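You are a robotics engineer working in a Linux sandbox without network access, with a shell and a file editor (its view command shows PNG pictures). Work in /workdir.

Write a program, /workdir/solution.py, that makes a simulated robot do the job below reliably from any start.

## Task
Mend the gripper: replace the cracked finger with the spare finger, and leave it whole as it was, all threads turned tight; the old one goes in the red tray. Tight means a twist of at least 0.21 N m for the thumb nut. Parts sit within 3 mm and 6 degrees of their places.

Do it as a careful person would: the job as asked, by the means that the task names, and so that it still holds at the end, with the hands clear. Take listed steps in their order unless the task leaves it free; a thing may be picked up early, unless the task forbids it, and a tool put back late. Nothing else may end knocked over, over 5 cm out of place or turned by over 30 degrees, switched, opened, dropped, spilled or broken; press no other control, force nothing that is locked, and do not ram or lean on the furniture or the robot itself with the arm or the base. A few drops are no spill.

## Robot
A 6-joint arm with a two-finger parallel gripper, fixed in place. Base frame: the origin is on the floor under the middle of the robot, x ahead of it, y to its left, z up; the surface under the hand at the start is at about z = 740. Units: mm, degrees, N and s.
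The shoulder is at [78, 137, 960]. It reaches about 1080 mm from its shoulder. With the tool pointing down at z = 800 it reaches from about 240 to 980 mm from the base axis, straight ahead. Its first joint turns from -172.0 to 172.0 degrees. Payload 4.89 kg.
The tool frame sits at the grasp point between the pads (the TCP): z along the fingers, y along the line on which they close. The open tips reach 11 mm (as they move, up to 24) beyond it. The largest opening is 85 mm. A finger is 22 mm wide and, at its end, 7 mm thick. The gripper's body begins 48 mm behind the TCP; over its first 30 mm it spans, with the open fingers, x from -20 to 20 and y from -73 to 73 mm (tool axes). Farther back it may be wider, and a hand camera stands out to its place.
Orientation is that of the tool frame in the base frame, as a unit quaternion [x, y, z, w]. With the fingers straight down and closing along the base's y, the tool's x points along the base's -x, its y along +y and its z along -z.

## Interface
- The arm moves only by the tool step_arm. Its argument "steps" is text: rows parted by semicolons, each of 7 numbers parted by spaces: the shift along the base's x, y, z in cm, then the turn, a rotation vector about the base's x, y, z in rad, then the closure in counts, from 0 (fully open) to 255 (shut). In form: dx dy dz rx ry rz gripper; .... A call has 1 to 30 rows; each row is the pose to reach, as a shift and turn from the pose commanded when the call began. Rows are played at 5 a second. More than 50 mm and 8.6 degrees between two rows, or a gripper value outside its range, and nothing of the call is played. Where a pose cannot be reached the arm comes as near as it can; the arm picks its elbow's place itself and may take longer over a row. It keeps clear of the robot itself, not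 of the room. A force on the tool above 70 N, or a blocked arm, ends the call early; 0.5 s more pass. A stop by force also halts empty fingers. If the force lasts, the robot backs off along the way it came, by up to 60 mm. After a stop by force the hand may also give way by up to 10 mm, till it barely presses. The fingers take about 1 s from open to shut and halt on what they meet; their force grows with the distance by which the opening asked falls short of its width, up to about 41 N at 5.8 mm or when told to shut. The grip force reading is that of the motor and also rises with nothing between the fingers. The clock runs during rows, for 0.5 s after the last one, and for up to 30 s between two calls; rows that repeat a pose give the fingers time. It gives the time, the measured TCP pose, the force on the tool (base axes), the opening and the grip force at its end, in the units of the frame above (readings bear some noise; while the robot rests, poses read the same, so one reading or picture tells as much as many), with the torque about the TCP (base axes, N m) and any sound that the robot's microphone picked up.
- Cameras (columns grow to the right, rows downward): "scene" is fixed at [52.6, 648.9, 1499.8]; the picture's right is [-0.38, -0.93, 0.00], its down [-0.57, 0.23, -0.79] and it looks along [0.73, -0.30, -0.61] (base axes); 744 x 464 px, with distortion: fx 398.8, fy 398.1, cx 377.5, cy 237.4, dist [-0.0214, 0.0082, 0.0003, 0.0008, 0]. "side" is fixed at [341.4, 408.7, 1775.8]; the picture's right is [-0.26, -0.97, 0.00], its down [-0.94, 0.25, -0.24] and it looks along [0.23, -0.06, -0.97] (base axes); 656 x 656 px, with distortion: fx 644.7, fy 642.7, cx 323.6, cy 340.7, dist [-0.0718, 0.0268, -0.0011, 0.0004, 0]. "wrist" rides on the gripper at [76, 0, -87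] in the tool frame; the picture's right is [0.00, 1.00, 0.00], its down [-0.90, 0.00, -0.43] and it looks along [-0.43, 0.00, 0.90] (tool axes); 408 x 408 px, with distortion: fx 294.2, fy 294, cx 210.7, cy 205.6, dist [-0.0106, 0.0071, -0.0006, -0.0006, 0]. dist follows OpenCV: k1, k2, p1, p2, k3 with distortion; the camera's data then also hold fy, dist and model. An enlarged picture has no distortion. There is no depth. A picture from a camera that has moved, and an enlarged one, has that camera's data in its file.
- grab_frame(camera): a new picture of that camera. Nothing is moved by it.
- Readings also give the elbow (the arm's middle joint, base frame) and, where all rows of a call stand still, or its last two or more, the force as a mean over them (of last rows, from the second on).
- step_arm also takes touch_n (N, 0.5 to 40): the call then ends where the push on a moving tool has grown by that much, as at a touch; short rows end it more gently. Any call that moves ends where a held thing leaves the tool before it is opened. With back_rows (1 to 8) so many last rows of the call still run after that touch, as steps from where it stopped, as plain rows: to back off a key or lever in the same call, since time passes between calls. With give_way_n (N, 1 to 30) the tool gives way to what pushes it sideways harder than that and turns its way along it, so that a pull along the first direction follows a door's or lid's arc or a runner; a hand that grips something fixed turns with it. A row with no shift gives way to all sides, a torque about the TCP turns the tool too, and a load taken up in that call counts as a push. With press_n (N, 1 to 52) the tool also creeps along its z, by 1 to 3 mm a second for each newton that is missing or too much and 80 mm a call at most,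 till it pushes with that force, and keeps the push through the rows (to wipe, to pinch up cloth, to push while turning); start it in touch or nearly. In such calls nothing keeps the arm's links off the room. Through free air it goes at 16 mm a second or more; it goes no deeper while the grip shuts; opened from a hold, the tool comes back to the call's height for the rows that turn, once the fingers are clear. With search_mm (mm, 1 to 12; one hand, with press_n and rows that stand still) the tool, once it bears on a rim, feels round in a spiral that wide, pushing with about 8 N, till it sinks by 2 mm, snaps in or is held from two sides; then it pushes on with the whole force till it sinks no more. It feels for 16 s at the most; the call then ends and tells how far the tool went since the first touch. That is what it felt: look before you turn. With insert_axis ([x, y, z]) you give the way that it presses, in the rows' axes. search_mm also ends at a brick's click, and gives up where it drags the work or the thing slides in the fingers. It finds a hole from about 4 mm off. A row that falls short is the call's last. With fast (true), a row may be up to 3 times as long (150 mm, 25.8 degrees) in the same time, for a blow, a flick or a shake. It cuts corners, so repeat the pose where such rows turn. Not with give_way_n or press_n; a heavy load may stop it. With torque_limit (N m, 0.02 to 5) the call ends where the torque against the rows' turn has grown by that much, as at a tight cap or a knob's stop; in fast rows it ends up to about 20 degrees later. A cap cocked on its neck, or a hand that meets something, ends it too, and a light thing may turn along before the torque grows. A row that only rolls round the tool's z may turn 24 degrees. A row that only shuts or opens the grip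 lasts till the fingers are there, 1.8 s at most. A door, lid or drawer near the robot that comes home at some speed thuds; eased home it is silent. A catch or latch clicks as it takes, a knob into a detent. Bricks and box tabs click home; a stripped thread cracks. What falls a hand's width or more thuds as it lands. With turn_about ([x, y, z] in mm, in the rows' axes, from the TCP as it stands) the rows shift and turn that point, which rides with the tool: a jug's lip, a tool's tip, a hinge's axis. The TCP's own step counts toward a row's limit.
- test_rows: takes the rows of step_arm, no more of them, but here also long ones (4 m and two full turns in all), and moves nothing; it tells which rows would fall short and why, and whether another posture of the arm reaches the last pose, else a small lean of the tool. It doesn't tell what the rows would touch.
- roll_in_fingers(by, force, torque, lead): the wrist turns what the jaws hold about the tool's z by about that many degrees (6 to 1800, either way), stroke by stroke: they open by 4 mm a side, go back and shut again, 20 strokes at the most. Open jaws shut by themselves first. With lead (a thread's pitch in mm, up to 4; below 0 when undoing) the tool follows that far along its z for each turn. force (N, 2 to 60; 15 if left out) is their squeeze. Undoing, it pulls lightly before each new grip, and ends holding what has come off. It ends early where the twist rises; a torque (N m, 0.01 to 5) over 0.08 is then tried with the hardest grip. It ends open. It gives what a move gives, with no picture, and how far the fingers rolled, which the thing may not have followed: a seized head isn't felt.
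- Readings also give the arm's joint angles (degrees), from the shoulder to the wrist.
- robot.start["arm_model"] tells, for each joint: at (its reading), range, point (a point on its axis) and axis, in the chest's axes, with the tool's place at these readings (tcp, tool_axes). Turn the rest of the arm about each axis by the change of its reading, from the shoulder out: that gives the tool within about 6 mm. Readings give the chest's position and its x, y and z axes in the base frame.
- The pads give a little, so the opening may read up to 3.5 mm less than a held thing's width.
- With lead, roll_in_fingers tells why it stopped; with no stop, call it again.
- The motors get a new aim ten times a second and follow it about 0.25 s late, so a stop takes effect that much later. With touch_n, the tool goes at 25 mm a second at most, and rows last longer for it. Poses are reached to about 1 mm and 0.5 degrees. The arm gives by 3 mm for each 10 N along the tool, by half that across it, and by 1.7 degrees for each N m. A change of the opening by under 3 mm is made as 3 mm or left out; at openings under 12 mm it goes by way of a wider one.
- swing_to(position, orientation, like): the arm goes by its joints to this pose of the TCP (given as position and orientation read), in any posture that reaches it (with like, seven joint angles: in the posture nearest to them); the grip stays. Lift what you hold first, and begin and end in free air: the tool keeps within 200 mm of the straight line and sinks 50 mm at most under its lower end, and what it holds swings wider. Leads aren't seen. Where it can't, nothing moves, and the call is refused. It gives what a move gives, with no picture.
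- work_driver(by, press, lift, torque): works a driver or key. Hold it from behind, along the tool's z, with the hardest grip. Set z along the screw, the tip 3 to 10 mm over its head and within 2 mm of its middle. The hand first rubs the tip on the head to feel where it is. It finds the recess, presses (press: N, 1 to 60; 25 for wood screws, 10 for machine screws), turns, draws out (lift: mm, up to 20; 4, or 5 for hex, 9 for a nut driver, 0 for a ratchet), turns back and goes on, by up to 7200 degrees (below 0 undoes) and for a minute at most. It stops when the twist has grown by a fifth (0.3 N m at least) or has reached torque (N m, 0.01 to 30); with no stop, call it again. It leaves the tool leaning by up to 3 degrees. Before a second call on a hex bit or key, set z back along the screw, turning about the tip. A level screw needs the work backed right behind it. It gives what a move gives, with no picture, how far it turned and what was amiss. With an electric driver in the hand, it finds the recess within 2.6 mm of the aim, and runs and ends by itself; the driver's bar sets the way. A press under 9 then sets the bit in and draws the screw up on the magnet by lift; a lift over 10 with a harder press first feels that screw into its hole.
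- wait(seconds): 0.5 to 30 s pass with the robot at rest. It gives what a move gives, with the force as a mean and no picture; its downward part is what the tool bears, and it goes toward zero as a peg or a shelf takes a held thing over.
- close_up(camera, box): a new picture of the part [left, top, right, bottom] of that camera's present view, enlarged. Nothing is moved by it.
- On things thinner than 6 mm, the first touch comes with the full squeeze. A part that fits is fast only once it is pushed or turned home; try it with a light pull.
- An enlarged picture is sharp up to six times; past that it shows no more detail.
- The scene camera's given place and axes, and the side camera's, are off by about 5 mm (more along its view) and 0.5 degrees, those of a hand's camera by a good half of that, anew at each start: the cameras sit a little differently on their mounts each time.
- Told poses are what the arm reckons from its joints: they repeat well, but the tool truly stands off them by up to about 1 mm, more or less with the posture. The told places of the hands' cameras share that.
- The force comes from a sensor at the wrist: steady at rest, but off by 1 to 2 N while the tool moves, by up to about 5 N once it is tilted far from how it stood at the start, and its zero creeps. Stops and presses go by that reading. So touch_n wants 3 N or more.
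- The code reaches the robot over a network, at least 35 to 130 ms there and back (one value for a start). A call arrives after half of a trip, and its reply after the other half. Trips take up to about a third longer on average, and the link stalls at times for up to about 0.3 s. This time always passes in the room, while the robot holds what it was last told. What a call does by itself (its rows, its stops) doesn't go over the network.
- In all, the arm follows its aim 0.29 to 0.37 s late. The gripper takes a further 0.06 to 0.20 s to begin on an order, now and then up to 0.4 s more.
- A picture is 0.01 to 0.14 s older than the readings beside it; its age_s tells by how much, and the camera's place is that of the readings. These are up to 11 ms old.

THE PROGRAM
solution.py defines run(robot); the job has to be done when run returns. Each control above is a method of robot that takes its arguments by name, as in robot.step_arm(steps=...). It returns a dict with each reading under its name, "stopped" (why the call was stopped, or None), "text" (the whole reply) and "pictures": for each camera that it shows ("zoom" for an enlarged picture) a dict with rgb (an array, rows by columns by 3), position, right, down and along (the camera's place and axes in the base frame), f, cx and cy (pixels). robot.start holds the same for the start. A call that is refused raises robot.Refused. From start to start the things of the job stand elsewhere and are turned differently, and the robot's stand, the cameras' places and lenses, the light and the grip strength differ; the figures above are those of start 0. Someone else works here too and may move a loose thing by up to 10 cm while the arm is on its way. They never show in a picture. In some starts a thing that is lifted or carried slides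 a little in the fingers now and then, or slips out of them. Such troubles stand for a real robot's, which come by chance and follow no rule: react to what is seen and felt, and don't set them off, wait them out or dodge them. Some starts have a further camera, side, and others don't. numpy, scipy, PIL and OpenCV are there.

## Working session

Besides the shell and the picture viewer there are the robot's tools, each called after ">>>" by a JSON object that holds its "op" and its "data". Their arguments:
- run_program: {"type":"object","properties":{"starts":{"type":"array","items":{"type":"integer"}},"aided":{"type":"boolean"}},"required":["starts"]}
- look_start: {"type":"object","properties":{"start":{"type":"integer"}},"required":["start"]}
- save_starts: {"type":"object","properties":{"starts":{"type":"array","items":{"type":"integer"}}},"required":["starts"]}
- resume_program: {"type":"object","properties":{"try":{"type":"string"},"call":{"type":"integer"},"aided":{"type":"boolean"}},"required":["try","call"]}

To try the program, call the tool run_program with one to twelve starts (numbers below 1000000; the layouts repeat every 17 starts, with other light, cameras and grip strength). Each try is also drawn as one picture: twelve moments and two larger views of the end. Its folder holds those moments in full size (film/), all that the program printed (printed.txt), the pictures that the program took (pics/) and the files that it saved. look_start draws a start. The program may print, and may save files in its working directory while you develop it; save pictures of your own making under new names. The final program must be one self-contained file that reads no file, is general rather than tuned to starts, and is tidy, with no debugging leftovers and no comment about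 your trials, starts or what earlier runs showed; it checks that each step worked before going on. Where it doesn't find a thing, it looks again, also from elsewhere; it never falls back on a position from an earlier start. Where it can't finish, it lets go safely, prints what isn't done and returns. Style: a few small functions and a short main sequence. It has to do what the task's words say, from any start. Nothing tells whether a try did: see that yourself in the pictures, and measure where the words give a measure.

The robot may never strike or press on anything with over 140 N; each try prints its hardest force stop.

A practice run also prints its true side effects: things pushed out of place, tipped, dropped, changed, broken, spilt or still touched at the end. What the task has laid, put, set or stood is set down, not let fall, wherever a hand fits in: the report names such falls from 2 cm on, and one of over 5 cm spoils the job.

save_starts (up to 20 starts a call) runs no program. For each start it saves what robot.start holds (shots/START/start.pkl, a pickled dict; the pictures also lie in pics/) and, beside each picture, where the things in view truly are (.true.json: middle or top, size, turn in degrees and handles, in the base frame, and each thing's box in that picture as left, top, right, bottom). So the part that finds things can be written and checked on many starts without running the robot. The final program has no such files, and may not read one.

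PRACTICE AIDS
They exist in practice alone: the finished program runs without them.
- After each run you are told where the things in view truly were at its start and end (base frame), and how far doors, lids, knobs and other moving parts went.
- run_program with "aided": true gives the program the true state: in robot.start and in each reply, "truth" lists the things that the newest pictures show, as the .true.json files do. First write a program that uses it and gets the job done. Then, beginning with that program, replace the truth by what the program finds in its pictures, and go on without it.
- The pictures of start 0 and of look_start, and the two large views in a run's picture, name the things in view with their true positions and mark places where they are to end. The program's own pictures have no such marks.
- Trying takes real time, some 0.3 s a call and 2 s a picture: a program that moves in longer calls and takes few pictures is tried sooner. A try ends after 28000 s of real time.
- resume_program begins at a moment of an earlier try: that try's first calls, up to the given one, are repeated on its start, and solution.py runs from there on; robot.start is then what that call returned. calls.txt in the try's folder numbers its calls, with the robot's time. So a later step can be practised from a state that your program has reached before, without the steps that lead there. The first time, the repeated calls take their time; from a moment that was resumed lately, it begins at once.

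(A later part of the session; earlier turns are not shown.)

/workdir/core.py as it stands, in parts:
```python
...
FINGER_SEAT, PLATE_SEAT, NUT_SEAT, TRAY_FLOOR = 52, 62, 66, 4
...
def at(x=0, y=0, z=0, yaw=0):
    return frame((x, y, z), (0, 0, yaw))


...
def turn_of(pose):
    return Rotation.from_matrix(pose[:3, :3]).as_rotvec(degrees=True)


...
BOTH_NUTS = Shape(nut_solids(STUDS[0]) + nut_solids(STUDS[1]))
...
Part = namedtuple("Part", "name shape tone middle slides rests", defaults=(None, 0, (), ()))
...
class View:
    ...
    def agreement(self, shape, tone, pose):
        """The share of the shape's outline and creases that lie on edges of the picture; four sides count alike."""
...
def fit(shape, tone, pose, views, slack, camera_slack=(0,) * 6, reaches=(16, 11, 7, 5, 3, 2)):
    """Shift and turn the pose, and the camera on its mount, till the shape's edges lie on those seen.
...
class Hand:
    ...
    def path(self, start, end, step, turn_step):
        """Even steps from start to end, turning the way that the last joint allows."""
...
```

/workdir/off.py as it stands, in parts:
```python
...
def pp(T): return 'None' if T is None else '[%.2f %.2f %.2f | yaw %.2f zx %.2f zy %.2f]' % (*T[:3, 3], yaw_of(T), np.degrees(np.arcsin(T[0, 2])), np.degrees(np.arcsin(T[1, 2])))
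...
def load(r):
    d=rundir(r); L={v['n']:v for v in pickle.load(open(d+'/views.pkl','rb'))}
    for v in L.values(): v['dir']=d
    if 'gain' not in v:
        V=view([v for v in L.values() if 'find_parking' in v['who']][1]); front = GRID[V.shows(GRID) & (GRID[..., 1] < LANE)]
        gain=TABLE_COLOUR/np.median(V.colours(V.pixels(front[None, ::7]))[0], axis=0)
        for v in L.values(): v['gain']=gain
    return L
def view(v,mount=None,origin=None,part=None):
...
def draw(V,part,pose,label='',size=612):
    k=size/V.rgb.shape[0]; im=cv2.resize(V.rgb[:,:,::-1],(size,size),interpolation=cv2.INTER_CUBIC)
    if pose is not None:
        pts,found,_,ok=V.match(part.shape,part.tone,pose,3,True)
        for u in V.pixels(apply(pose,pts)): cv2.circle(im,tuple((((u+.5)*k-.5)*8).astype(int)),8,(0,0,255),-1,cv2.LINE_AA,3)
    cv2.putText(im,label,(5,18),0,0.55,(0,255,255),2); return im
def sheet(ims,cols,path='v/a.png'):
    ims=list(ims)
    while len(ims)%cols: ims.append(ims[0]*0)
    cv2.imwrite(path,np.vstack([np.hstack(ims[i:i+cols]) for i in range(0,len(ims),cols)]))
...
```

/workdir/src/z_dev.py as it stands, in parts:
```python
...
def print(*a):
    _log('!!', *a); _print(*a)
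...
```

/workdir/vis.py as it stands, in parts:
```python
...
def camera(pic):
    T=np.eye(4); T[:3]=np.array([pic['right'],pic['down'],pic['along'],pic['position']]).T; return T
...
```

```bash
cd /workdir && sed -n 1,330p src/d_job.py
```

```text
# ---------------------------------------------------------------- finding the way round the bench

def above(pose, height):
    """The tool pointing down at that height over a pose, closing along its y."""
    return pose @ at(z=height) @ DOWN


def find_rail(hand):
    """Find the rail, work in its frame from now on, and return the cracked finger's place along it."""
    def as_told(picture):
        return View(picture, inv(hand.origin) @ camera_of(picture))

    views = [as_told(picture) for picture in hand.robot.start["pictures"].values()]
    for bearing in (0, 40, -40, 80, -80, 120, -120, None):
        score, rail, slot = max((spot_rail(view, hand.shoulder) for view in views), key=lambda found: found[0])
        for _ in range(2):
            if score > 2.8:
                hand.swing(above(rail @ at(0, -50, 0, 90), 350))
                view = hand.look()
                score, rail, slot = spot_rail(view, hand.shoulder)
                if score > 4.1:
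                    hand.work_in(rail)
                    return slot
        if bearing is not None:
            hand.swing(above(at(yaw=bearing) @ at(560), 350))
            views = [hand.look(), as_told(hand.robot.grab_frame(camera="scene")["pictures"]["scene"])]
    raise Trouble("the gripper's rail was not found")


def calibrate(hand):
    """Look at both nuts from several sides to fix the rail's frame and the camera's seat on the hand."""
    views, rail, mount = [hand.look()], np.eye(4), np.eye(4)
    rail, _ = fit(BOTH_NUTS, brass, at(z=NUT_SEAT), views, (5, 5, 0, 0, 0, 2), reaches=(10, 7, 5, 3))
    for stud, yaw, height in ((1, 90, 140), (1, 0, 85), (1, 180, 85), (0, 180, 85), (0, 0, 85), (0, 90, 140)):
        nut = rail @ at(STUDS[stud], yaw=yaw)
        hand.travel(above(nut, height))
        views.append(hand.look(point=apply(nut, (0, 0, 12))))
        rail, mount = fit(BOTH_NUTS, brass, rail, views, (4, 4, 0, 0, 0, 1), (2, 2, 2, 0.3, 0.3, 0.3))
    for view in views:
        view.camera = view.camera @ mount
    if np.median([view.agreement(BOTH_NUTS, brass, rail) for view in views]) < 0.6:
        raise Trouble("the thumb nuts could not be measured")
    hand.mount = hand.mount @ mount
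    hand.work_in(rail @ at(z=-NUT_SEAT))


def close_look(hand, part, point):
    return hand.look(part, None if part is PLATE else point)


def look_round(hand, part, place, wide=False):
    """Views of a place from three sides."""
    views = []
    for yaw in (180 - hand.facing, 90, hand.facing):
        if wide:
            hand.travel(above(at(place[0], np.clip(place[1], -220, 50), 0, yaw) @ at(-60), 270))
        else:
            hand.travel(above(at(place[0], np.clip(place[1], -330, 50), 0, yaw), CLEAR))
        views.append(hand.look(part) if wide else close_look(hand, part, place))
    return views


def survey(hand, part, place):
    """Wide views of the table round that place. The trays that they show are noted."""
    hand.move(85)
    views = look_round(hand, part, place, wide=True)
    for tray in (RED_TRAY, GREEN_TRAY):
        mask = np.any([view.mask(tray.tone, GRID) & view.mask(tray.tone, GRID + (0, 0, 20)) for view in views], axis=0)
        for patch in patches(GRID, cv2.morphologyEx(mask.astype(np.uint8), cv2.MORPH_CLOSE, np.ones((25, 25))), 2000):
            pose, length, width = bounds(patch)
            if abs(length - 130) < 12 and abs(width - 110) < 12:
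                hand.places[tray] = pose
    return views


def vantages(near):
    """Places from which to search the table, the nearest first."""
    places = [(x, y) for x in (-270, 0, 270) for y in (0, -220)]
    return [near[:2]] + sorted(places, key=lambda place: norm(np.subtract(place, near[:2])))


def balance_white(hand):
    hand.travel(above(at(0, -230, 0, 90), 270))
    view = hand.look()
    front = GRID[view.shows(GRID) & (GRID[..., 1] < LANE)]
    hand.gain = TABLE_COLOUR / np.median(sample(view.image, view.pixels(front[None, ::7]))[0], axis=0)


def find_parking(hand):
    """Choose a free place on the table for each part."""
    views = survey(hand, None, (0, -200))
    taken = (GRID[..., 1] > LANE) | ~np.any([view.mask(bare, GRID) for view in views], axis=0)
    plate = np.any([view.mask(dark, GRID) for view in views], axis=0) & (GRID[..., 1] < LANE) & (GRID[..., 1] > -350)
    for part, size, wish in ((PLATE, (450, 100), (0, -260)), (SPARE, (130, 90), (0, -150)),
                             (NUTS[0], (80, 80), (-110, -165)), (NUTS[1], (80, 80), (110, -165))):
        blocked = cv2.medianBlur((taken & ~plate if part is PLATE else taken).astype(np.uint8), 5)
        clutter = cv2.boxFilter(blocked, cv2.CV_32F, (size[0] // 2, size[1] // 2), normalize=False)
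        place = GRID.reshape(-1, 3)[np.argmin(2 * clutter + norm(GRID[..., :2] - wish, axis=2))]
        taken |= (abs(GRID - place)[..., :2] < np.divide(size, 2) - 15).all(-1)
        hand.parking[part] = at(*place, hand.facing)
    hand.parking.update({finger: hand.parking[SPARE] for finger in hand.seats if finger.shape is SPARE.shape})


# ---------------------------------------------------------------- finding the parts

def middle_of(part, pose):
    return apply(pose, (0, 0, part.middle))


def on_rail(pose):
    return pose[2, 3] > FINGER_SEAT - 5


def search(hand, part, near):
    """Look all over the table and the rail for a part, however it lies."""
    for place in vantages(near):
        found = clumps(part, survey(hand, part, place), place)
        for clump in sorted(found, key=lambda clump: norm(clump[:3, 3] - near)):
            views = look_round(hand, part, clump[:3, 3])
            pose = best_fit(part, [*guesses_for(part, clump, views), hand.seats[part]], views)
            if pose is not None:
                return pose
    raise Trouble(f"the {part.name} was not found")


def locate(hand, part):
    """The part's pose. One that is not held in place by the rail is looked at anew."""
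    pose = hand.places.pop(part, None)
    if pose is None:
        return search(hand, part, hand.last_place)
    if on_rail(pose):
        return pose
    grip = choose_grip(hand, part, pose)
    hand.move(grip.width + GAPE)
    hand.travel(at(z=70) @ grip.tool)
    guesses = [pose @ at(x) for x in sorted(part.slides, key=abs)]      # the plate's windows all look alike
    seen = best_fit(part, guesses, [close_look(hand, part, middle_of(part, pose))], (6, 6, 1, 0, 0, 10), 0.72)
    return search(hand, part, pose[:3, 3]) if seen is None else seen


def find_tray(hand):
    last = hand.places.pop(RED_TRAY, at(-230))
    for place in vantages(last[:3, 3]):
        survey(hand, None, place)
        if RED_TRAY in hand.places:
            return hand.places[RED_TRAY]
    raise Trouble("the red tray was not found")


def is_in_tray(hand, part):
    tray = find_tray(hand)
    hand.places[part] = locate(hand, part)
    points = apply(inv(tray) @ hand.places[part], part.shape.points)
    return (abs(points).max(0) < (64, 54, 70)).all()


# ---------------------------------------------------------------- choosing grips

# stance: a frame at the part's middle whose z is about upward; plain: whether it is the grip for the part's next move
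Grip = namedtuple("Grip", "tool width stance plain")


def room_for(hand, part, points):
    return (hand.surroundings(part) + LEAFLET).distance(points).min()


def strain(hand, tool):
    """How much the wrist's roll counts against that pose of the tool."""
    return abs(wrap(yaw_of(tool @ DOWN) - hand.facing)) / 100 if abs(hand.posture(tool)[1]) < 160 else np.inf


def tray_place(hand, tray):
    """Where the cracked finger can stand in the tray, clear of its walls and with room for the hand."""
    held = inv(above(at(), 38))
    points = np.vstack([hand_shape(32).points[::3], apply(held, CRACKED.shape.points[::8])])

    def merit(pose):
        tool = at(z=-40) @ hand.within_reach(at(z=40) @ pose @ inv(held))
        return (min(room_for(hand, CRACKED, apply(tool, points)), 14) - strain(hand, tool)
                - norm(pose[:2, 3] - tray[:2, 3]) / 5 - tilt_of(tool @ DOWN) / 2)

    return max((tray @ at(x, y, TRAY_FLOOR, yaw) for x in range(-32, 33, 8) for y in range(-24, 25, 8)
                for yaw in range(0, 360, 30)), key=merit)


def stands(part, pose):
    return tilt_of(pose) < (90 if part is PLATE else UPRIGHT)


def stance_of(hand, part, pose):
    """The frame from which grips are reckoned. The top of a fallen nut or finger points against its x."""
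    if stands(part, pose) or part is PLATE:
        return pose @ at(z=part.middle) @ pitched(0 if stands(part, pose) else 180)
    yaw = np.degrees(np.arctan2(-pose[1, 2], -pose[0, 2])) if tilt_of(pose) < 160 else hand.facing
    return at(*middle_of(part, pose), yaw)


def off_the_floor(tool, width, floor):
    return at(z=max(floor + 3 - hand_shape(width).bottom(tool), 0)) @ tool


def width_within(part, pose, tool, limits):
    """The part's width along the tool's y, within those limits of the tool's x, y and z."""
    x, y, z = apply(inv(tool) @ pose, part.shape.points).T
    y = y[(abs(x) < limits[0]) & (abs(y) < limits[1]) & (z < limits[2])]
    return round(np.ptp(y)) if len(y) else 0


def grip_on(part, pose, spot, span=40, rise=0):
    """The tool's pose to grip what lies within that span of the spot, along its y, and the width between the pads."""
    tool = above(spot, 11)
    width = width_within(part, pose, tool, (11, span, 23))
    return at(z=rise) @ off_the_floor(tool, width, part.shape.bottom(pose)), width


def grips(hand, part, pose):
    """The ways to grip the part, each with what counts against it."""
    stance, level = stance_of(hand, part, pose), stands(part, pose) or part is PLATE
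    spins = range(0, 360, 30 if part in NUTS and not 30 < tilt_of(pose) < 150 else 90)
    leans, sides, rises = (0, -30, 30, -50, 50), [(0, 40)], (0, 4, 8, 13)
    if part is PLATE:       # it can also be taken by a flange alone, or by the bar beside a window
        flange, span = (22.4, 1.5) if stands(part, pose) else (16.2, 7.7)
        spins, sides, rises = (0, 180), sides + [(flange, span), (-flange, span)], (0, 4)
    for spin, lean, slide, (side, span), rise in product(spins, leans, part.slides, sides, rises):
        turned = stance @ at(yaw=spin)
        tool, width = grip_on(part, pose, turned @ at(slide, side) @ pitched(lean), span, rise)
        firm = width_within(part, pose, tool, (7, span, tip_length(width) - 4)) > width - 6
        missed = any(norm(tool - other) < 12 and norm(turn_of(inv(tool) @ other)) < 25 for other in hand.missed)
        if firm and not missed:
            plain = not (slide or side or rise) and ((spin, lean) == (0, -30) if not level
                                                     else not lean and (part in NUTS or spin % 180 == 0))
            cost = abs(lean) / 10 + abs(slide) / max(part.slides) * 4 + abs(side) / 4 + rise / 2 - 10 * plain
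            yield cost + strain(hand, tool), Grip(tool, width, turned if level else stance, plain)


def choose_grip(hand, part, pose):
    """The simplest grip that leaves the hand room to come down and close, or else the one that leaves it most."""
    def room(grip):
        wide = np.vstack([apply(grip.tool @ at(z=-back), hand_shape(grip.width + GAPE).points) for back in (0, 22, 45)])
        shut = apply(grip.tool, hand_shape(grip.width + 2).points)
        return min(room_for(hand, part, np.vstack([wide, shut])), part.shape.placed(pose).distance(wide).min() + 2)

    choices = [grip for cost, grip in sorted(grips(hand, part, pose), key=lambda rated: rated[0]) if cost < np.inf]
    return next((grip for grip in choices if room(grip) > 3.5), None) or max(choices, key=room)


# ---------------------------------------------------------------- handling the parts

def grasp(hand, part, pose, tool, width):
    """Come down over the part at that pose and close on it."""
    hover = tool @ at(z=-45)
    high = hand.within_reach(at(z=max(CLEAR - hover[2, 3], 0)) @ hover)
    hand.move(width + GAPE)
    if hand.travel(high):
        hand.align(high)
        hand.move(hand.within_reach(hover), hand.within_reach(tool), step=6, touch_n=8)
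    if norm(hand.pose[:3, 3] - tool[:3, 3]) < 3:
        hand.move(width - 10, hand.aim)
        if -3.7 < hand.reading["gripper_width"] - width < 2.3:
            hand.part, hand.held, hand.missed = part, inv(hand.aim) @ pose, []
            return
    hand.missed.append(tool)
    hand.move(width + GAPE, hand.aim, hand.aim @ at(z=-45), step=15)
    raise Setback(f"the {part.name} could not be gripped")


def release(hand):
    hand.move(hand.reading["gripper_width"] + GAPE + 3, hand.aim, at(z=45) @ hand.aim, step=15)


def lower(hand, goal, force):
    """Lower the held part toward the goal till it touches. Returns how far short it stops."""
    tool = hand.within_reach(goal @ inv(hand.held))
    hand.align(at(z=hand.aim[2, 3] - tool[2, 3]) @ tool)
    if hand.holding:
        hand.move(at(z=-8) @ tool, step=2.5, touch_n=force)
    if not hand.holding:
        raise Setback(f"the {hand.part.name} slipped out of the fingers")
    return hand.pose[2, 3] - tool[2, 3]


def set_down(hand, goal, margin=MARGIN):
    hand.carry(goal, margin)
    lower(hand, goal, 5)
    release(hand)
    if tilt_of(goal) < UPRIGHT:
        hand.places[hand.part] = goal


def turn_over(hand, pose):
    """Turn the parked plate over by one end. Once the other is back on the table, it pivots between the pads."""
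    place = hand.parking[PLATE] @ at(yaw=180 * hand.attempt)       # the arm may reach only one of the ends
    spot = place @ at(186, 0, 12)
    tool, width = grip_on(PLATE, pose, spot @ pitched(45))
    grasp(hand, PLATE, pose, tool, width)
    stops = []
    for angle in range(1, 179, 3):
        motion = place @ at(np.interp(angle, (0, 105), (-200, 200))) @ pitched(-angle) @ at(200) @ inv(place)
        motion = at(z=np.interp(angle, (0, 20, 90, 105), (0, 8, 8, 0)) - PLATE.shape.bottom(motion @ pose)) @ motion
        stops.append(motion @ spot @ pitched(np.interp(angle, (105, 180), (0, 135))) @ inv(spot) @ tool)
    if not hand.move(*stops):
        raise Setback("the keeper plate could not be turned over")
    release(hand)


def turn_up(hand, part, pose, grip):
    """Bring a fallen or hemmed-in part to a free place; with a plain grip, turn it by up to a quarter toward upright."""
    def laid(turn):
        goal = hand.parking[PLATE if part is PLATE else SPARE] @ pitched(turn) @ inv(grip.stance) @ pose
        return at(z=-part.shape.bottom(goal)) @ goal

    goal = laid(min(tilt_of(pose), 90) if grip.plain and part is not PLATE else 0)
    grasp(hand, part, pose, pose @ inv(goal) @ off_the_floor(goal @ inv(pose) @ grip.tool, grip.width, 0), grip.width)
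    x, y, z = middle_of(part, pose)
    if abs(x) < 225 and abs(y) < 45 and z < 36:
        hand.move(at(0, np.copysign(55, y) - y, 3) @ hand.aim, step=8)      # out from under the rail
    hand.carry(laid(0))
    set_down(hand, goal)
    hand.places.pop(part, None)
    hand.last_place = goal[:3, 3]
    if part is PLATE and not stands(part, goal):
        turn_over(hand, goal)


def slide_of(hand):
    """How far the held part is seen to have slid in the fingers."""
    part, tool = hand.part, hand.pose
    guesses = [tool @ at(x, 0, z) @ hand.held for x, z in ((0, 0), (0, 3), (0, 6), (0, 9), (0, 12), (-7, 0), (7, 0))]
```

```bash
cd /workdir && sed -n 331,700p src/d_job.py; cat runs/035_start118/log.txt | cut -c1-220; cat runs/035_start119/log.txt | cut -c1-220
```

```text
    pose = best_fit(part, guesses, [close_look(hand, part, middle_of(part, guesses[0]))], (2.5, 0.6, 2.5, 0.5, 0.5, 0.5))
    if pose is None:
        raise Setback(f"the {part.name} has shifted in the fingers")
    slide = (inv(tool) @ pose - hand.held)[:3, 3]
    return slide * (abs(slide) > (3, 3, 1.5))


def insert(hand, seat, force):
    """Put the held part into a seat that fits it closely."""
    for offset in ((0, 0), (1.2, 0), (-1.2, 0), (0, 1), (0, -1)):
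        hand.carry(seat)
        hand.held = at(*slide_of(hand)) @ hand.held
        short = lower(hand, seat @ at(*offset), force)
        if short < 3.5:
            return
        if short > 22:      # too high for a near miss
            break
    raise Setback(f"the {hand.part.name} does not go into its place")


def is_seated(hand, part):
    hand.places.pop(part, None)
    seat = hand.seats[part]
    pose = best_fit(part, [seat], look_round(hand, part, middle_of(part, seat)))
    if pose is None:
        return False
    hand.places[part], miss = pose, inv(seat) @ pose
    return norm(miss[:2, 3]) < 2.6 and miss[2, 3] < 2 and norm(turn_of(miss)) < 5


# ---------------------------------------------------------------- the threads

def regrip(hand, axis, angle):
    """The stops to let go of the nut, turn the hand to that angle about its axis and grip again."""
    here = yaw_of(inv(axis) @ hand.aim @ DOWN)
    return 40, above(axis @ at(yaw=here), 0), *[above(axis @ at(yaw=angle), 0)] * 2, 19


def unscrew(hand, nut, pose):
    """Turn the nut at that pose off its stud, pulling lightly, and end up holding it."""
    grasp(hand, nut, pose, above(pose, NUT_HOLD), 29)
    thread = NUT_SEAT + THREAD - pose[2, 3]
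    for travel in np.arange(0, thread + 10 * LEAD, LEAD):
        axis = pose @ at(z=NUT_HOLD + min(travel, thread))
        start, end = above(axis @ at(yaw=-SWING), 3), above(axis @ at(yaw=SWING), 3 + LEAD)
        if hand.move(*regrip(hand, axis, -SWING), start, end) and not hand.holding:
            raise Setback(f"the {nut.name} slipped out of the fingers")
        may_be_free = travel + 2 * LEAD > thread or hand.pose[2, 3] > end[2, 3] - 1
        if may_be_free and hand.move(at(z=12) @ end, step=2, touch_n=6) and hand.holding:
            return
    release(hand)
    raise Setback(f"the {nut.name} does not come off")


def tighten(hand, axis):
    """Turn the nut on by one stroke at most, in small steps. Returns whether that made it tight."""
    hand.move(40, hand.aim)
    slack = hand.twist
    hand.move(*regrip(hand, axis, SWING))
    for angle in range(SWING - 4, -SWING, -4):
        hand.move(*[above(axis @ at(yaw=angle), 0)] * 2)
        if hand.twist > slack + TIGHT:
            return True
    return False


def run_down(hand, seat):
    """Run the held nut, which rests on the stud's tip, down its thread. Returns whether it got tight."""
    hand.move(seat @ at(z=THREAD - 1, yaw=-SWING) @ inv(hand.held), turn_step=8)
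    for stroke in range(32):
        axis = seat @ at(z=NUT_HOLD + max(THREAD - stroke * LEAD, 0))
        hand.move(*regrip(hand, axis, SWING))
        if not hand.holding:
            return False
        free = hand.move(above(axis @ at(yaw=-SWING), -1), turn_step=23 if stroke < 15 else 8, torque_limit=0.12)
        if not free and tighten(hand, axis):
            return True
    return False


# ---------------------------------------------------------------- the steps of the job

def get_ready(hand):
    """Find the gripper, the spare finger and room to work."""
    slot = find_rail(hand)
    calibrate(hand)
    hand.places = {nut: at(x, 0, NUT_SEAT, hand.facing) for nut, x in zip(NUTS, STUDS)}
    for number, x in enumerate(SLOTS, 1):
        finger = CRACKED if x == slot else SPARE._replace(name=f"finger no. {number}")
        hand.places[finger] = at(x, 0, FINGER_SEAT, hand.facing)
    hand.places[PLATE] = at(0, 0, PLATE_SEAT, hand.facing)
    hand.seats = {**hand.places, SPARE: hand.places[CRACKED]}
    hand.places.update(dict.fromkeys(STAND, at()))
    balance_white(hand)
    find_parking(hand)
    hand.places[SPARE] = search(hand, SPARE, np.array([270, 0, 0]))


def fetch(hand, part):
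    """Find a part, stand it up if it has fallen over, and take it; by another grip after each miss."""
    for _ in range(7):
        pose = locate(hand, part)
        for stud in STUDS * (part in NUTS):
            if norm(pose[:3, 3] - (stud, 0, NUT_SEAT + THREAD / 2)) < 7:
                return unscrew(hand, part, at(stud, 0, pose[2, 3], hand.facing))
        grip = choose_grip(hand, part, pose)
        if grip.plain and stands(part, pose):
            grasp(hand, part, grip.stance @ at(z=-part.middle), grip.tool, grip.width)
            if part is not PLATE or on_rail(pose) or not slide_of(hand)[0]:
                return
            raise Setback("the keeper plate is not gripped at its middle")
        turn_up(hand, part, pose, grip)
    raise Trouble(f"the {part.name} does not stand up")


def take_off(hand, part):
    """Take a nut or the plate off the rail and put it down on the table."""
    fetch(hand, part)
    set_down(hand, hand.parking[part])


def discard(hand, part):
    """Put the cracked finger into the red tray."""
    if is_in_tray(hand, part):
        return
    goal = tray_place(hand, hand.places[RED_TRAY])
    fetch(hand, part)
    insert(hand, goal, 5)
    release(hand)
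    hand.places[part] = goal
    if not is_in_tray(hand, part):
        raise Setback(f"the {part.name} is not in the red tray")


def put_on(hand, part):
    """Put a finger or the plate into its seat on the rail."""
    fetch(hand, part)
    insert(hand, hand.seats[part], 9)
    release(hand)
    if not is_seated(hand, part):
        raise Setback(f"the {part.name} does not sit in its place")


def refit(hand, plate):
    """See that all five fingers sit in the rail, and put the plate back over them."""
    if plate not in hand.places or on_rail(hand.places[plate]):
        take_off(hand, plate)
    for finger in hand.seats:
        if finger.tone is blue and not is_seated(hand, finger):
            put_on(hand, finger)
    put_on(hand, plate)


def screw_on(hand, nut):
    """Put a nut on its stud and turn it tight."""
    fetch(hand, nut)
    insert(hand, hand.seats[nut] @ at(z=THREAD), 5)
    tight = run_down(hand, hand.seats[nut])
    release(hand)
    if not (is_seated(hand, nut) and tight):
        raise Setback(f"the {nut.name} is not tight on its seat")


def put_down(hand):
    """Park what is held. It may hang askew, so it is given more room and has to be found anew."""
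    if hand.holding:
        set_down(hand, hand.parking[hand.part], 3 * MARGIN)
        hand.last_place = hand.places.pop(hand.part)[:3, 3]


def insist(hand, step, part):
    """Do a step. After a setback, put down what is held and try again."""
    for hand.attempt in range(7):
        try:
            if hand.attempt:
                put_down(hand)
                find_parking(hand)
            return step(hand, part)
        except Setback as setback:
            print(f"Setback: {setback}.")
            hand.last_place = hand.pose[:3, 3]
    raise Trouble("it went wrong too often")


def run(robot):
    hand = Hand(robot)
    steps = [(take_off, NUTS[0]), (take_off, NUTS[1]), (take_off, PLATE), (discard, CRACKED),
             (put_on, SPARE), (refit, PLATE), (screw_on, NUTS[0]), (screw_on, NUTS[1])]
    try:
        get_ready(hand)
        while steps:
            insist(hand, *steps[0])
            del steps[0]
        print("The gripper is mended.")
    except (Trouble, robot.Refused) as trouble:
        undone = ", ".join(f"{step.__name__.replace('_', ' ')} the {part.name}" for step, part in steps)
        print(f"Stopped: {trouble}. Not done: {undone}.")
    with suppress(Trouble, robot.Refused):
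        put_down(hand)
        hand.move(hand.within_reach(at(z=max(250 - hand.aim[2, 3], 0)) @ hand.aim))
>> find_rail [] real 0
1 t2 find_rail/swing/move r1  [581.40 -76.30 350.40 | yaw 0.00 zx -0.00 zy 0.00] F[0.0, 0.0, -0.4] M[-0.03, 0.01, -0.01] w85.2 g0  
2 swing_to [18.7, 12.4, 0.0, 83.9, 96.2, 90.1, 14.7] None
3 t5 find_rail/swing/move r1  [568.80 312.20 349.90 | yaw 3.90 zx 0.00 zy -0.11] F[0.7, -0.3, -0.7] M[0.06, 0.1, 0.01] w85.2 g0  
4 grab_frame get_ready/find_rail/look
<< find_rail 65
>> calibrate [] real 8
5 grab_frame get_ready/calibrate/look
6 t9 calibrate/travel/move r14  [178.36 0.21 206.10 | yaw 89.89 zx 0.23 zy 0.11] F[0.2, -0.2, -0.2] M[0.01, 0.04, 0.02] w85.2 g0  
7 close_up get_ready/calibrate/look
8 t14 calibrate/travel/move r16  [175.06 1.81 151.70 | yaw -0.40 zx 0.08 zy -0.08] F[0.3, -0.5, -0.5] M[0.08, 0.06, 0.03] w85.2 g0  
9 close_up get_ready/calibrate/look
10 t18 calibrate/travel/move r20  [175.46 1.71 151.20 | yaw 148.31 zx 0.09 zy 0.31] F[-0.3, -0.6, -1.2] M[0.08, -0.06, 0.02] w85.2 g0  
11 t21 calibrate/travel/move r7  [175.46 1.71 151.20 | yaw 179.60 zx -0.16 zy 0.32] F[0.3, -0.6, -0.6] M[0.07, 0.06, 0.0] w85.2 g0  
12 close_up get_ready/calibrate/look
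13 t26 calibrate/travel/move r21  [-184.44 3.71 151.20 | yaw 179.51 zx 0.00 zy 0.16] F[0.0, -0.5, -1.0] M[0.06, 0.02, 0.01] w85.2 g0  
14 close_up get_ready/calibrate/look
15 t31 calibrate/travel/move r20  [-184.54 1.81 151.50 | yaw 31.18 zx -0.00 zy -0.00] F[-0.1, 0.3, -0.9] M[-0.03, -0.01, 0.0] w85.2 g0  
16 t33 calibrate/travel/move r7  [-184.64 1.71 151.40 | yaw -0.16 zx -0.16 zy 0.00] F[0.5, -1.1, -0.5] M[0.13, 0.06, 0.02] w85.2 g0  
17 close_up get_ready/calibrate/look
18 t37 calibrate/travel/move r16  [-184.64 2.91 205.70 | yaw 89.77 zx 0.23 zy -0.12] F[0.1, -0.4, -1.2] M[0.05, 0.01, 0.0] w85.2 g0  
19 close_up get_ready/calibrate/look
!! Stopped: the thumb nuts could not be measured. Not done: take off the left thumb nut, take off the right thumb nut, take off the keeper plate, discard the cracked finger, put on the spare finger, refit the keeper plat
20 t39 run/run/move r2  [-184.24 2.81 250.50 | yaw 89.77 zx 0.34 zy -0.12] F[0.4, -0.4, -0.6] M[0.03, 0.05, 0.0] w85.2 g0  
!! calls 20 sim 38.7 real 46
>> find_rail [] real 0
1 t2 find_rail/swing/move r1  [482.70 262.10 369.10 | yaw 0.00 zx -0.11 zy 0.00] F[0.2, 0.1, -0.1] M[-0.01, 0.03, 0.0] w85.2 g0  
2 swing_to [21.8, 19.4, 0.0, 74.7, 94.1, 90.1, 21.8] None
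3 t4 find_rail/swing/move r1  [598.50 358.30 350.00 | yaw 0.00 zx -0.11 zy 0.00] F[-0.2, -0.6, -0.1] M[0.09, -0.04, -0.02] w85.2 g0  
4 grab_frame get_ready/find_rail/look
<< find_rail 65
>> calibrate [] real 9
5 grab_frame get_ready/calibrate/look
6 t10 calibrate/travel/move r14  [176.75 0.11 206.00 | yaw 90.00 zx 0.00 zy -0.11] F[-0.4, 0.0, -0.1] M[0.01, -0.07, 0.01] w85.2 g0  
7 close_up get_ready/calibrate/look
8 t14 calibrate/travel/move r16  [176.55 2.31 151.20 | yaw 0.32 zx 0.00 zy -0.16] F[-0.4, 0.0, 0.4] M[0.0, -0.04, 0.02] w85.2 g0  
9 close_up get_ready/calibrate/look
10 t19 calibrate/travel/move r20  [176.55 3.11 151.10 | yaw 148.67 zx 0.24 zy 0.27] F[0.1, 0.1, -0.1] M[-0.01, -0.02, -0.01] w85.2 g0  
11 t21 calibrate/travel/move r7  [176.45 3.21 151.30 | yaw 179.92 zx 0.16 zy 0.32] F[-0.1, 0.4, 0.1] M[-0.05, -0.04, 0.0] w85.2 g0  
12 close_up get_ready/calibrate/look
13 t27 calibrate/travel/move r21  [-179.25 2.41 151.00 | yaw 179.92 zx 0.16 zy 0.32] F[-0.7, 0.1, -0.1] M[0.0, -0.09, 0.01] w85.2 g0  
14 close_up get_ready/calibrate/look
15 t32 calibrate/travel/move r20  [-179.65 2.61 151.30 | yaw 31.33 zx -0.01 zy -0.26] F[-0.2, 0.8, 0.0] M[-0.09, -0.01, 0.01] w85.2 g0  
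16 t34 calibrate/travel/move r7  [-179.55 2.61 151.00 | yaw 0.32 zx -0.24 zy -0.24] F[-0.4, 0.2, 0.0] M[-0.02, -0.06, 0.01] w85.2 g0  
17 close_up get_ready/calibrate/look
18 t38 calibrate/travel/move r16  [-179.35 3.21 205.60 | yaw 90.00 zx 0.11 zy -0.34] F[-0.3, 0.3, 0.1] M[-0.05, -0.04, 0.01] w85.2 g0  
19 close_up get_ready/calibrate/look
!! Stopped: the thumb nuts could not be measured. Not done: take off the left thumb nut, take off the right thumb nut, take off the keeper plate, discard the cracked finger, put on the spare finger, refit the keeper plat
20 t40 run/run/move r2  [-179.25 3.31 249.70 | yaw 90.00 zx 0.11 zy -0.34] F[-0.1, -0.3, -0.4] M[0.04, -0.02, 0.01] w85.2 g0  
!! calls 20 sim 39.6 real 47
```

```bash
cd /workdir && cat > e30.py <<'E'
from off import *
ims=[]
for r in sys.argv[1:]:
    L=load(r); vs=[v for v in L.values() if 'calibrate' in v['who']]
    V=[view(v) for v in vs]
    rail,_=fit(BOTH_NUTS,brass,at(z=NUT_SEAT),V[:1],(5,5,0,0,0,2),reaches=(10,7,5,3))
    print(r,pp(rail))
    for k in range(2,8):
        rail,mount=fit(BOTH_NUTS,brass,rail,V[:k],(4,4,0,0,0,1),(2,2,2,.3,.3,.3))
        print('  ',pp(rail),mount[:3,3],turn_of(mount))
    for v in V: v.camera=v.camera@mount
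    print([round(v.agreement(BOTH_NUTS,brass,rail),2) for v in V])
    P=Part('n',BOTH_NUTS,brass)
    ims+=[draw(v,P,rail,r,480) for v in V[:8]]+[np.zeros((480,480,3),np.uint8)]
sheet(ims,4)
E
OMP_NUM_THREADS=1 python e30.py 35:118 35:119; OMP_NUM_THREADS=1 python e30.py 35:120 35:121 35:118 >/dev/null; OMP_NUM_THREADS=1 python e30.py 35:118 35:119 > /dev/null
```

```text
35:118 [0.11 1.07 66.00 | yaw -0.39 zx 0.00 zy 0.00]
   [-3.27 2.67 66.00 | yaw -0.36 zx 0.00 zy 0.00] [-0.8   1.49 -2.89] [-0.15  0.56  0.12]
   [-3.03 2.25 66.00 | yaw -0.38 zx 0.00 zy 0.00] [-1.02  1.04 -3.03] [-0.15  0.56  0.13]
   [-6.85 1.87 66.00 | yaw -0.32 zx 0.00 zy 0.00] [ 2.66  0.51 -3.18] [-0.22  0.6   0.08]
   [-6.89 1.00 66.00 | yaw -0.06 zx 0.00 zy 0.00] [ 2.59  1.08 -3.54] [-0.04  0.64 -0.08]
   [-6.32 2.17 66.00 | yaw -0.05 zx 0.00 zy 0.00] [ 1.14 -0.36 -3.6 ] [-0.34  0.73 -0.09]
   [-6.20 1.97 66.00 | yaw -0.05 zx 0.00 zy 0.00] [ 1.48 -0.39 -3.77] [-0.31  0.69 -0.09]
[np.float64(0.71), np.float64(0.23), np.float64(0.11), np.float64(0.92), np.float64(0.86), np.float64(0.12), np.float64(0.25)]
35:119 [-1.71 0.66 66.00 | yaw -0.25 zx 0.00 zy 0.00]
   [-2.13 1.31 66.00 | yaw 0.08 zx 0.00 zy 0.00] [-0.11 -0.67  1.03] [-0.15  0.1  -0.23]
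   [-2.15 2.45 66.00 | yaw 0.07 zx 0.00 zy 0.00] [-0.09  0.24  1.44] [-0.18  0.1  -0.22]
   [-2.17 2.49 66.00 | yaw 0.07 zx 0.00 zy 0.00] [-0.06  0.22  1.44] [-0.19  0.09 -0.22]
   [-2.10 2.49 66.00 | yaw 0.07 zx 0.00 zy 0.00] [-0.13  0.28  1.48] [-0.18  0.1  -0.22]
   [-2.02 2.57 66.00 | yaw 0.05 zx 0.00 zy 0.00] [-0.23  0.18  1.51] [-0.2  0.1 -0.2]
   [-2.01 2.71 66.00 | yaw -0.03 zx 0.00 zy 0.00] [-0.13 -0.06  1.58] [-0.24  0.07 -0.15]
[np.float64(0.68), np.float64(0.88), np.float64(0.16), np.float64(0.14), np.float64(0.16), np.float64(0.15), np.float64(0.88)]
```

View /workdir/v/a.png

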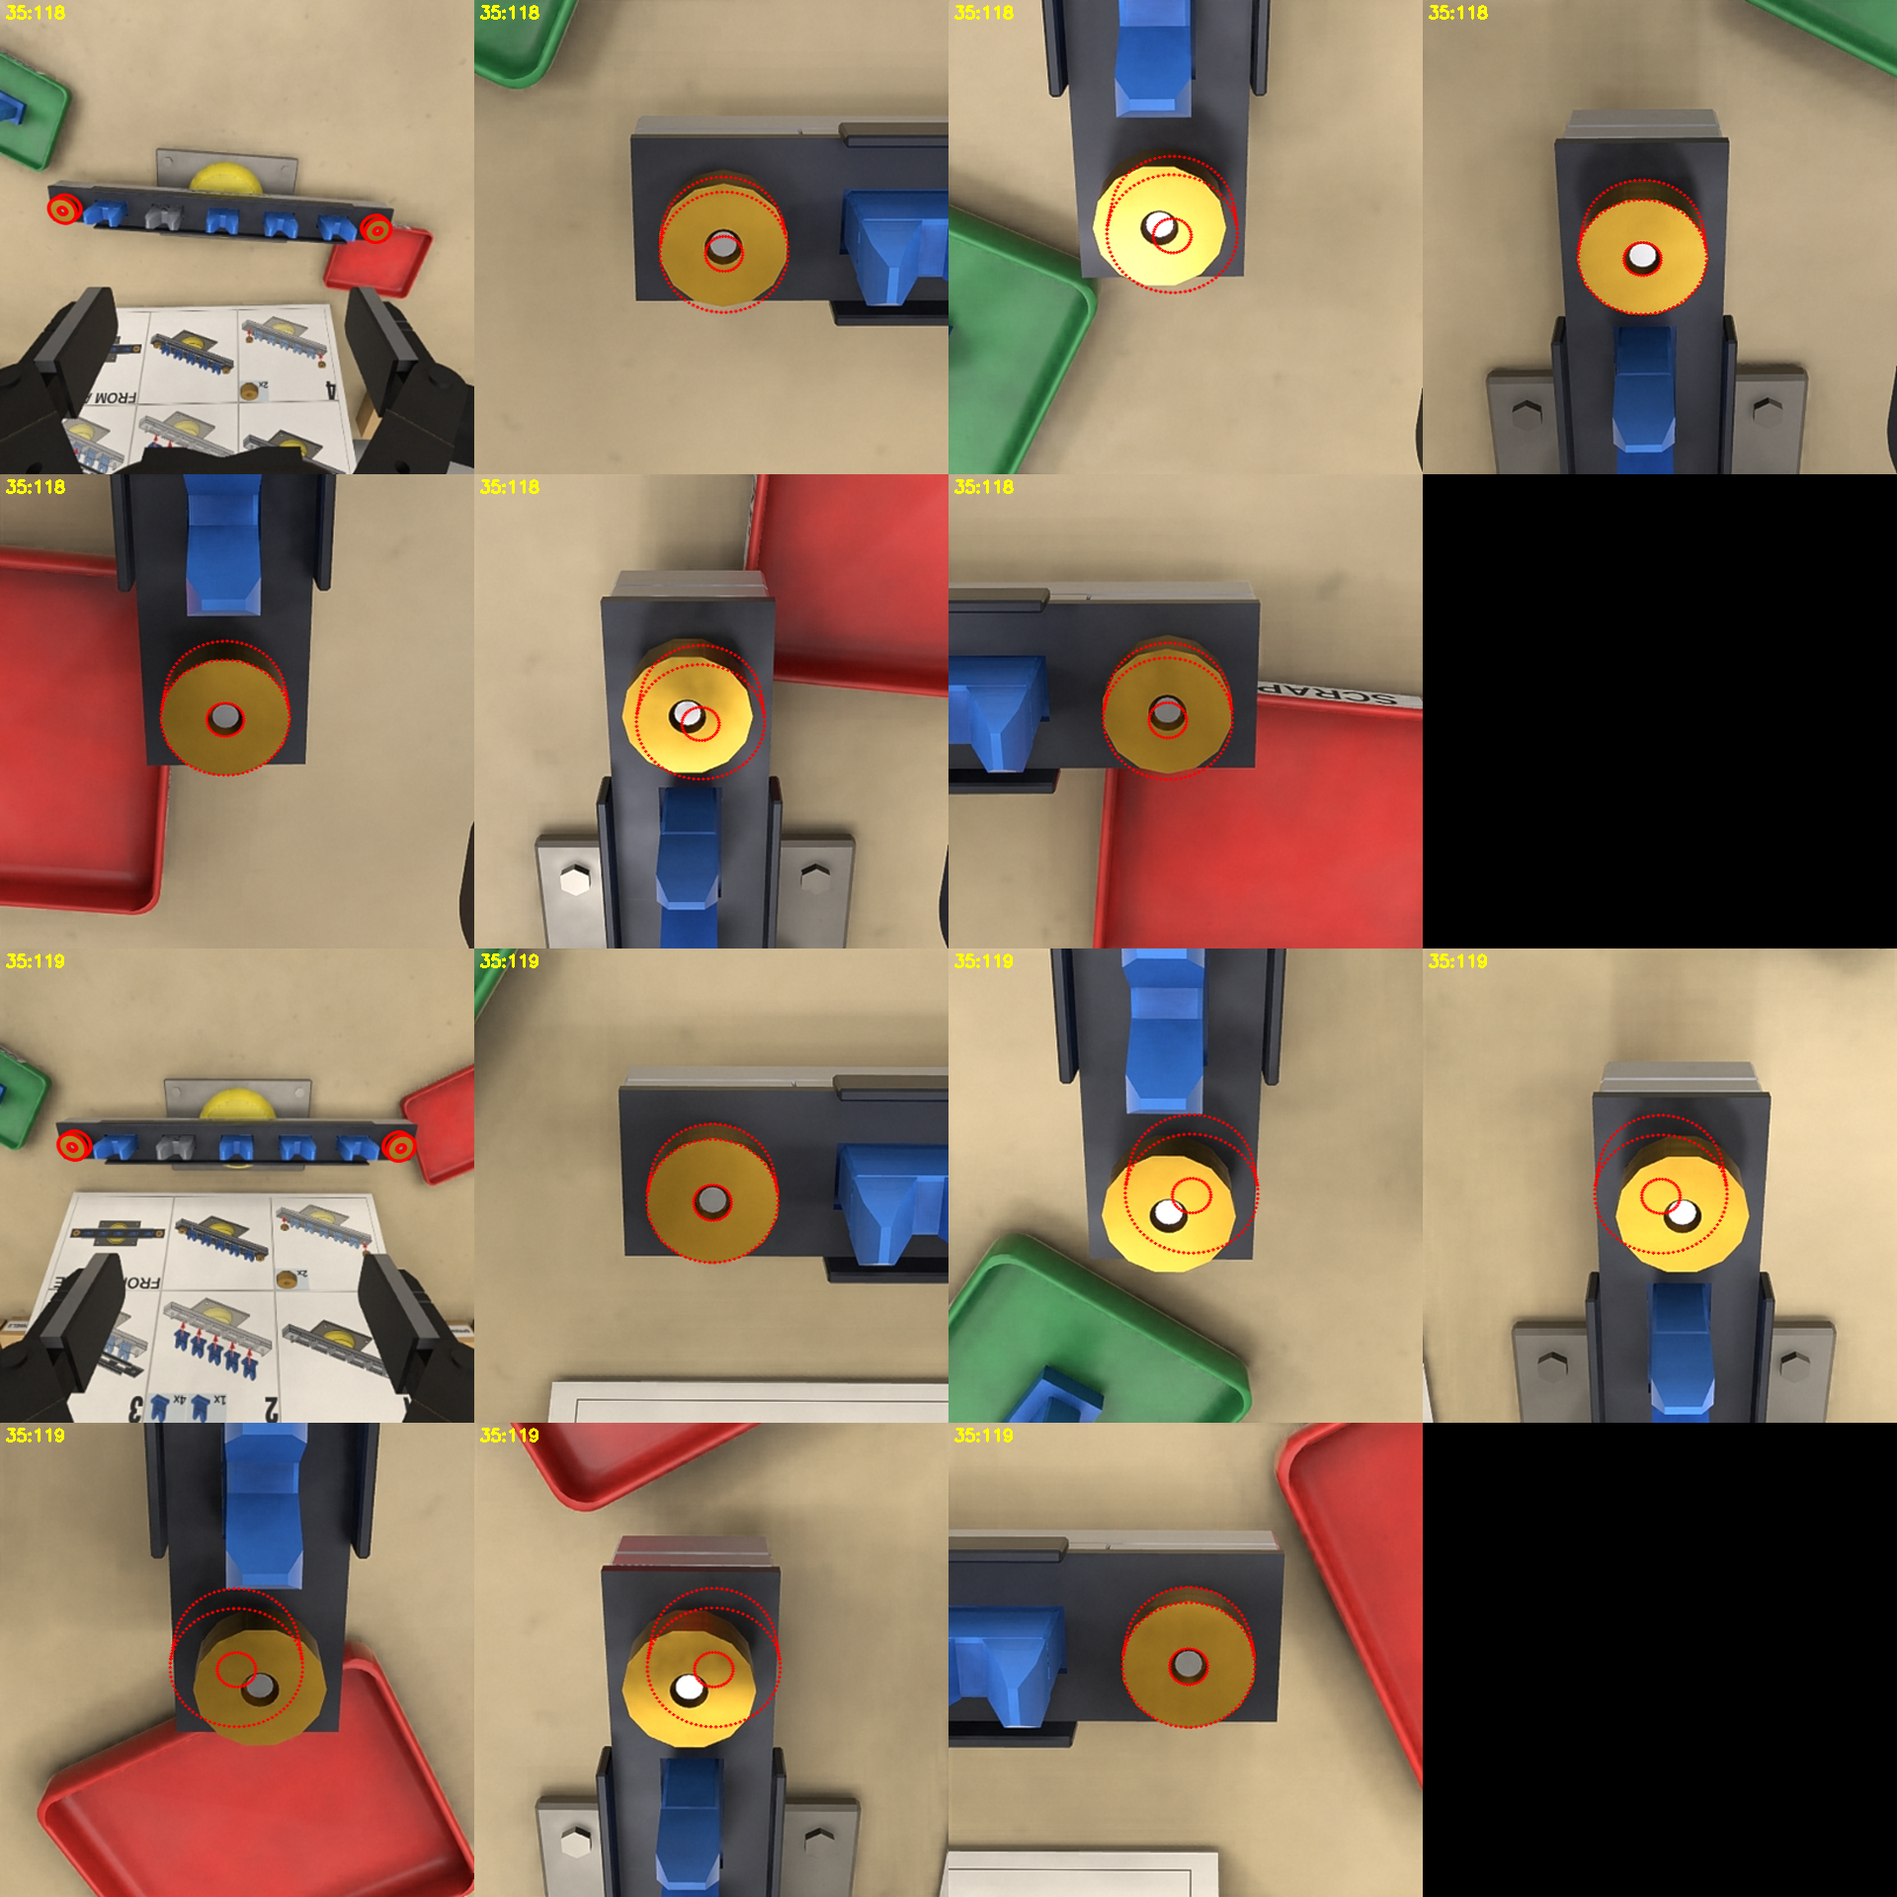

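```bash
cd /workdir && cat > e31.py <<'E'
from off import *
import os
seen={}
for d in sorted(glob.glob('runs/0*_start*')):
    if not os.path.exists(d+'/views.pkl'): continue
    try: L=pickle.load(open(d+'/views.pkl','rb'))
    except Exception: continue
    vs=[v for v in L if 'calibrate' in v.get('who','')]
    if len(vs)!=7: continue
    seen[d.split('start')[1]]=(d,vs,L)
C=[]
for s,(d,vs,L) in seen.items():
    later=[v for v in L if v['n']>vs[-1]['n']]
    m=inv(vs[0]['mount'])@later[-1]['mount'] if later else np.eye(4)
    print(d,m[:3,3],turn_of(m),later[-1].get('gain') if later else None)
    C.append(d)
pickle.dump(C,open('calib_runs.pkl','wb'))
E
OMP_NUM_THREADS=1 python e31.py
```

```text
runs/032_start2 [-0.04  4.11  0.63] [ 0.02 -0.06 -0.13] [0.94 0.96 0.99]
runs/031_start1 [ 1.02  2.15 -1.71] [ 0.18  0.13 -0.11] [1.16 1.18 1.14]
runs/033_start3 [ 1.55 -1.13 -4.37] [-0.14  0.31  0.09] [1.3  1.29 1.21]
runs/033_start5 [ 0.3  -1.56 -2.86] [-0.17 -0.08 -0.58] [1.04 0.96 0.91]
runs/033_start0 [-2.8   1.17 -1.27] [0.26 0.24 0.09] [1.06 1.   0.97]
runs/032_start6 [-0.01 -0.02  3.48] [-0.15  0.48  0.15] [0.82 0.81 0.8 ]
runs/033_start8 [-1.08  0.34  2.42] [-0.41  0.15 -0.02] [0.91 0.91 0.92]
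runs/033_start10 [ 2.73 -0.82  2.33] [-0.18 -0.19  0.16] [1.02 1.02 1.01]
runs/033_start11 [0.73 0.45 8.61] [-0.23  0.03  0.08] [1.03 1.03 1.04]
runs/031_start4 [-1.59 -0.82 -2.26] [ 0.    0.1  -0.17] [0.95 0.99 1.02]
runs/031_start7 [-1.39  0.15  2.5 ] [0.02 0.05 0.02] [0.92 0.92 0.91]
runs/032_start9 [-0.48  3.05  3.48] [-0.27  0.08 -0.23] [0.91 0.91 0.87]
runs/032_start12 [1.9  0.92 0.29] [-0.09  0.07 -0.2 ] [1.06 1.06 1.04]
runs/032_start14 [-0.03  1.86  4.04] [-0.02  0.03 -0.24] [1.03 1.07 1.16]
runs/033_start15 [-0.68 -1.03  1.09] [-0.25 -0.01  0.32] [1.09 1.09 1.03]
runs/032_start16 [-1.96 -2.99  2.48] [-0.07 -0.35 -0.22] [0.97 0.97 0.95]
runs/033_start13 [ 0.82 -2.36 -1.18] [-0.1  -0.18  0.02] [1.1  1.11 1.11]
runs/029_start102 [-0.94 -1.16 -1.01] [-0.12  0.04  0.16] [0.97 1.   0.99]
runs/029_start103 [-0.07 -0.64  2.52] [-0.29 -0.02  0.15] [0.91 0.94 0.97]
runs/029_start104 [-2.51  1.49 -0.95] [ 0.07  0.01 -0.14] [1.06 1.03 1.01]
runs/029_start105 [-4.66 -1.11  1.33] [-0.03  0.38  0.13] [1.   0.99 0.96]
runs/029_start106 [-0.08 -1.01 -0.12] [ 0.29 -0.1  -0.34] [1.02 0.96 0.91]
runs/029_start107 [ 1.24 -0.44  2.15] [-0.16  0.03  0.11] [0.81 0.81 0.75]
runs/029_start108 [ 2.58  0.98 -0.21] [ 0.16  0.17 -0.09] [0.99 0.97 0.93]
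runs/029_start109 [3.58 0.86 1.72] [-0.18  0.01 -0.21] [1.07 1.08 1.07]
runs/029_start110 [ 1.14 -2.13  1.25] [-0.23  0.31 -0.06] [0.65 0.6  0.57]
runs/029_start111 [ 0.12  1.82 -0.76] [0.04 0.14 0.02] [0.88 0.9  0.88]
runs/029_start112 [-1.08  0.33  0.63] [ 0.12 -0.33 -0.09] [1.08 1.11 1.13]
runs/029_start113 [ 0.06 -1.    1.83] [-0.02  0.24  0.05] [0.78 0.78 0.73]
runs/035_start114 [-1.1  -0.29 -0.13] [-0.09 -0.07 -0.18] [1.04 1.05 1.1 ]
runs/035_start115 [-0.73  4.26 -0.79] [-0.    0.15 -0.22] [0.79 0.78 0.7 ]
runs/035_start116 [-0.44  0.29  1.13] [-0.1   0.2  -0.05] [0.92 0.87 0.81]
runs/035_start117 [-0.12  1.13 -2.42] [ 0.16  0.09 -0.07] [0.76 0.76 0.77]
runs/035_start118 [0. 0. 0.] [0. 0. 0.] None
runs/035_start119 [0. 0. 0.] [0. 0. 0.] None
runs/035_start120 [ 0.89 -0.41 -1.55] [0.48 0.15 0.01] [0.8  0.82 0.79]
runs/035_start121 [ 1.97 -2.57  3.01] [ 0.1  -0.01  0.09] [0.85 0.81 0.74]
runs/035_start122 [-0.77 -0.5  -0.04] [ 0.25 -0.14 -0.01] [0.82 0.82 0.83]
runs/035_start123 [-0.4   2.64 -3.35] [-0.02  0.03 -0.19] [0.81 0.83 0.85]
runs/035_start124 [1.69 1.67 0.17] [-0.16 -0.09  0.02] [0.95 0.92 0.92]
runs/035_start125 [-1.39 -0.17  5.1 ] [-0.15  0.12 -0.01] [0.75 0.78 0.8 ]
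```

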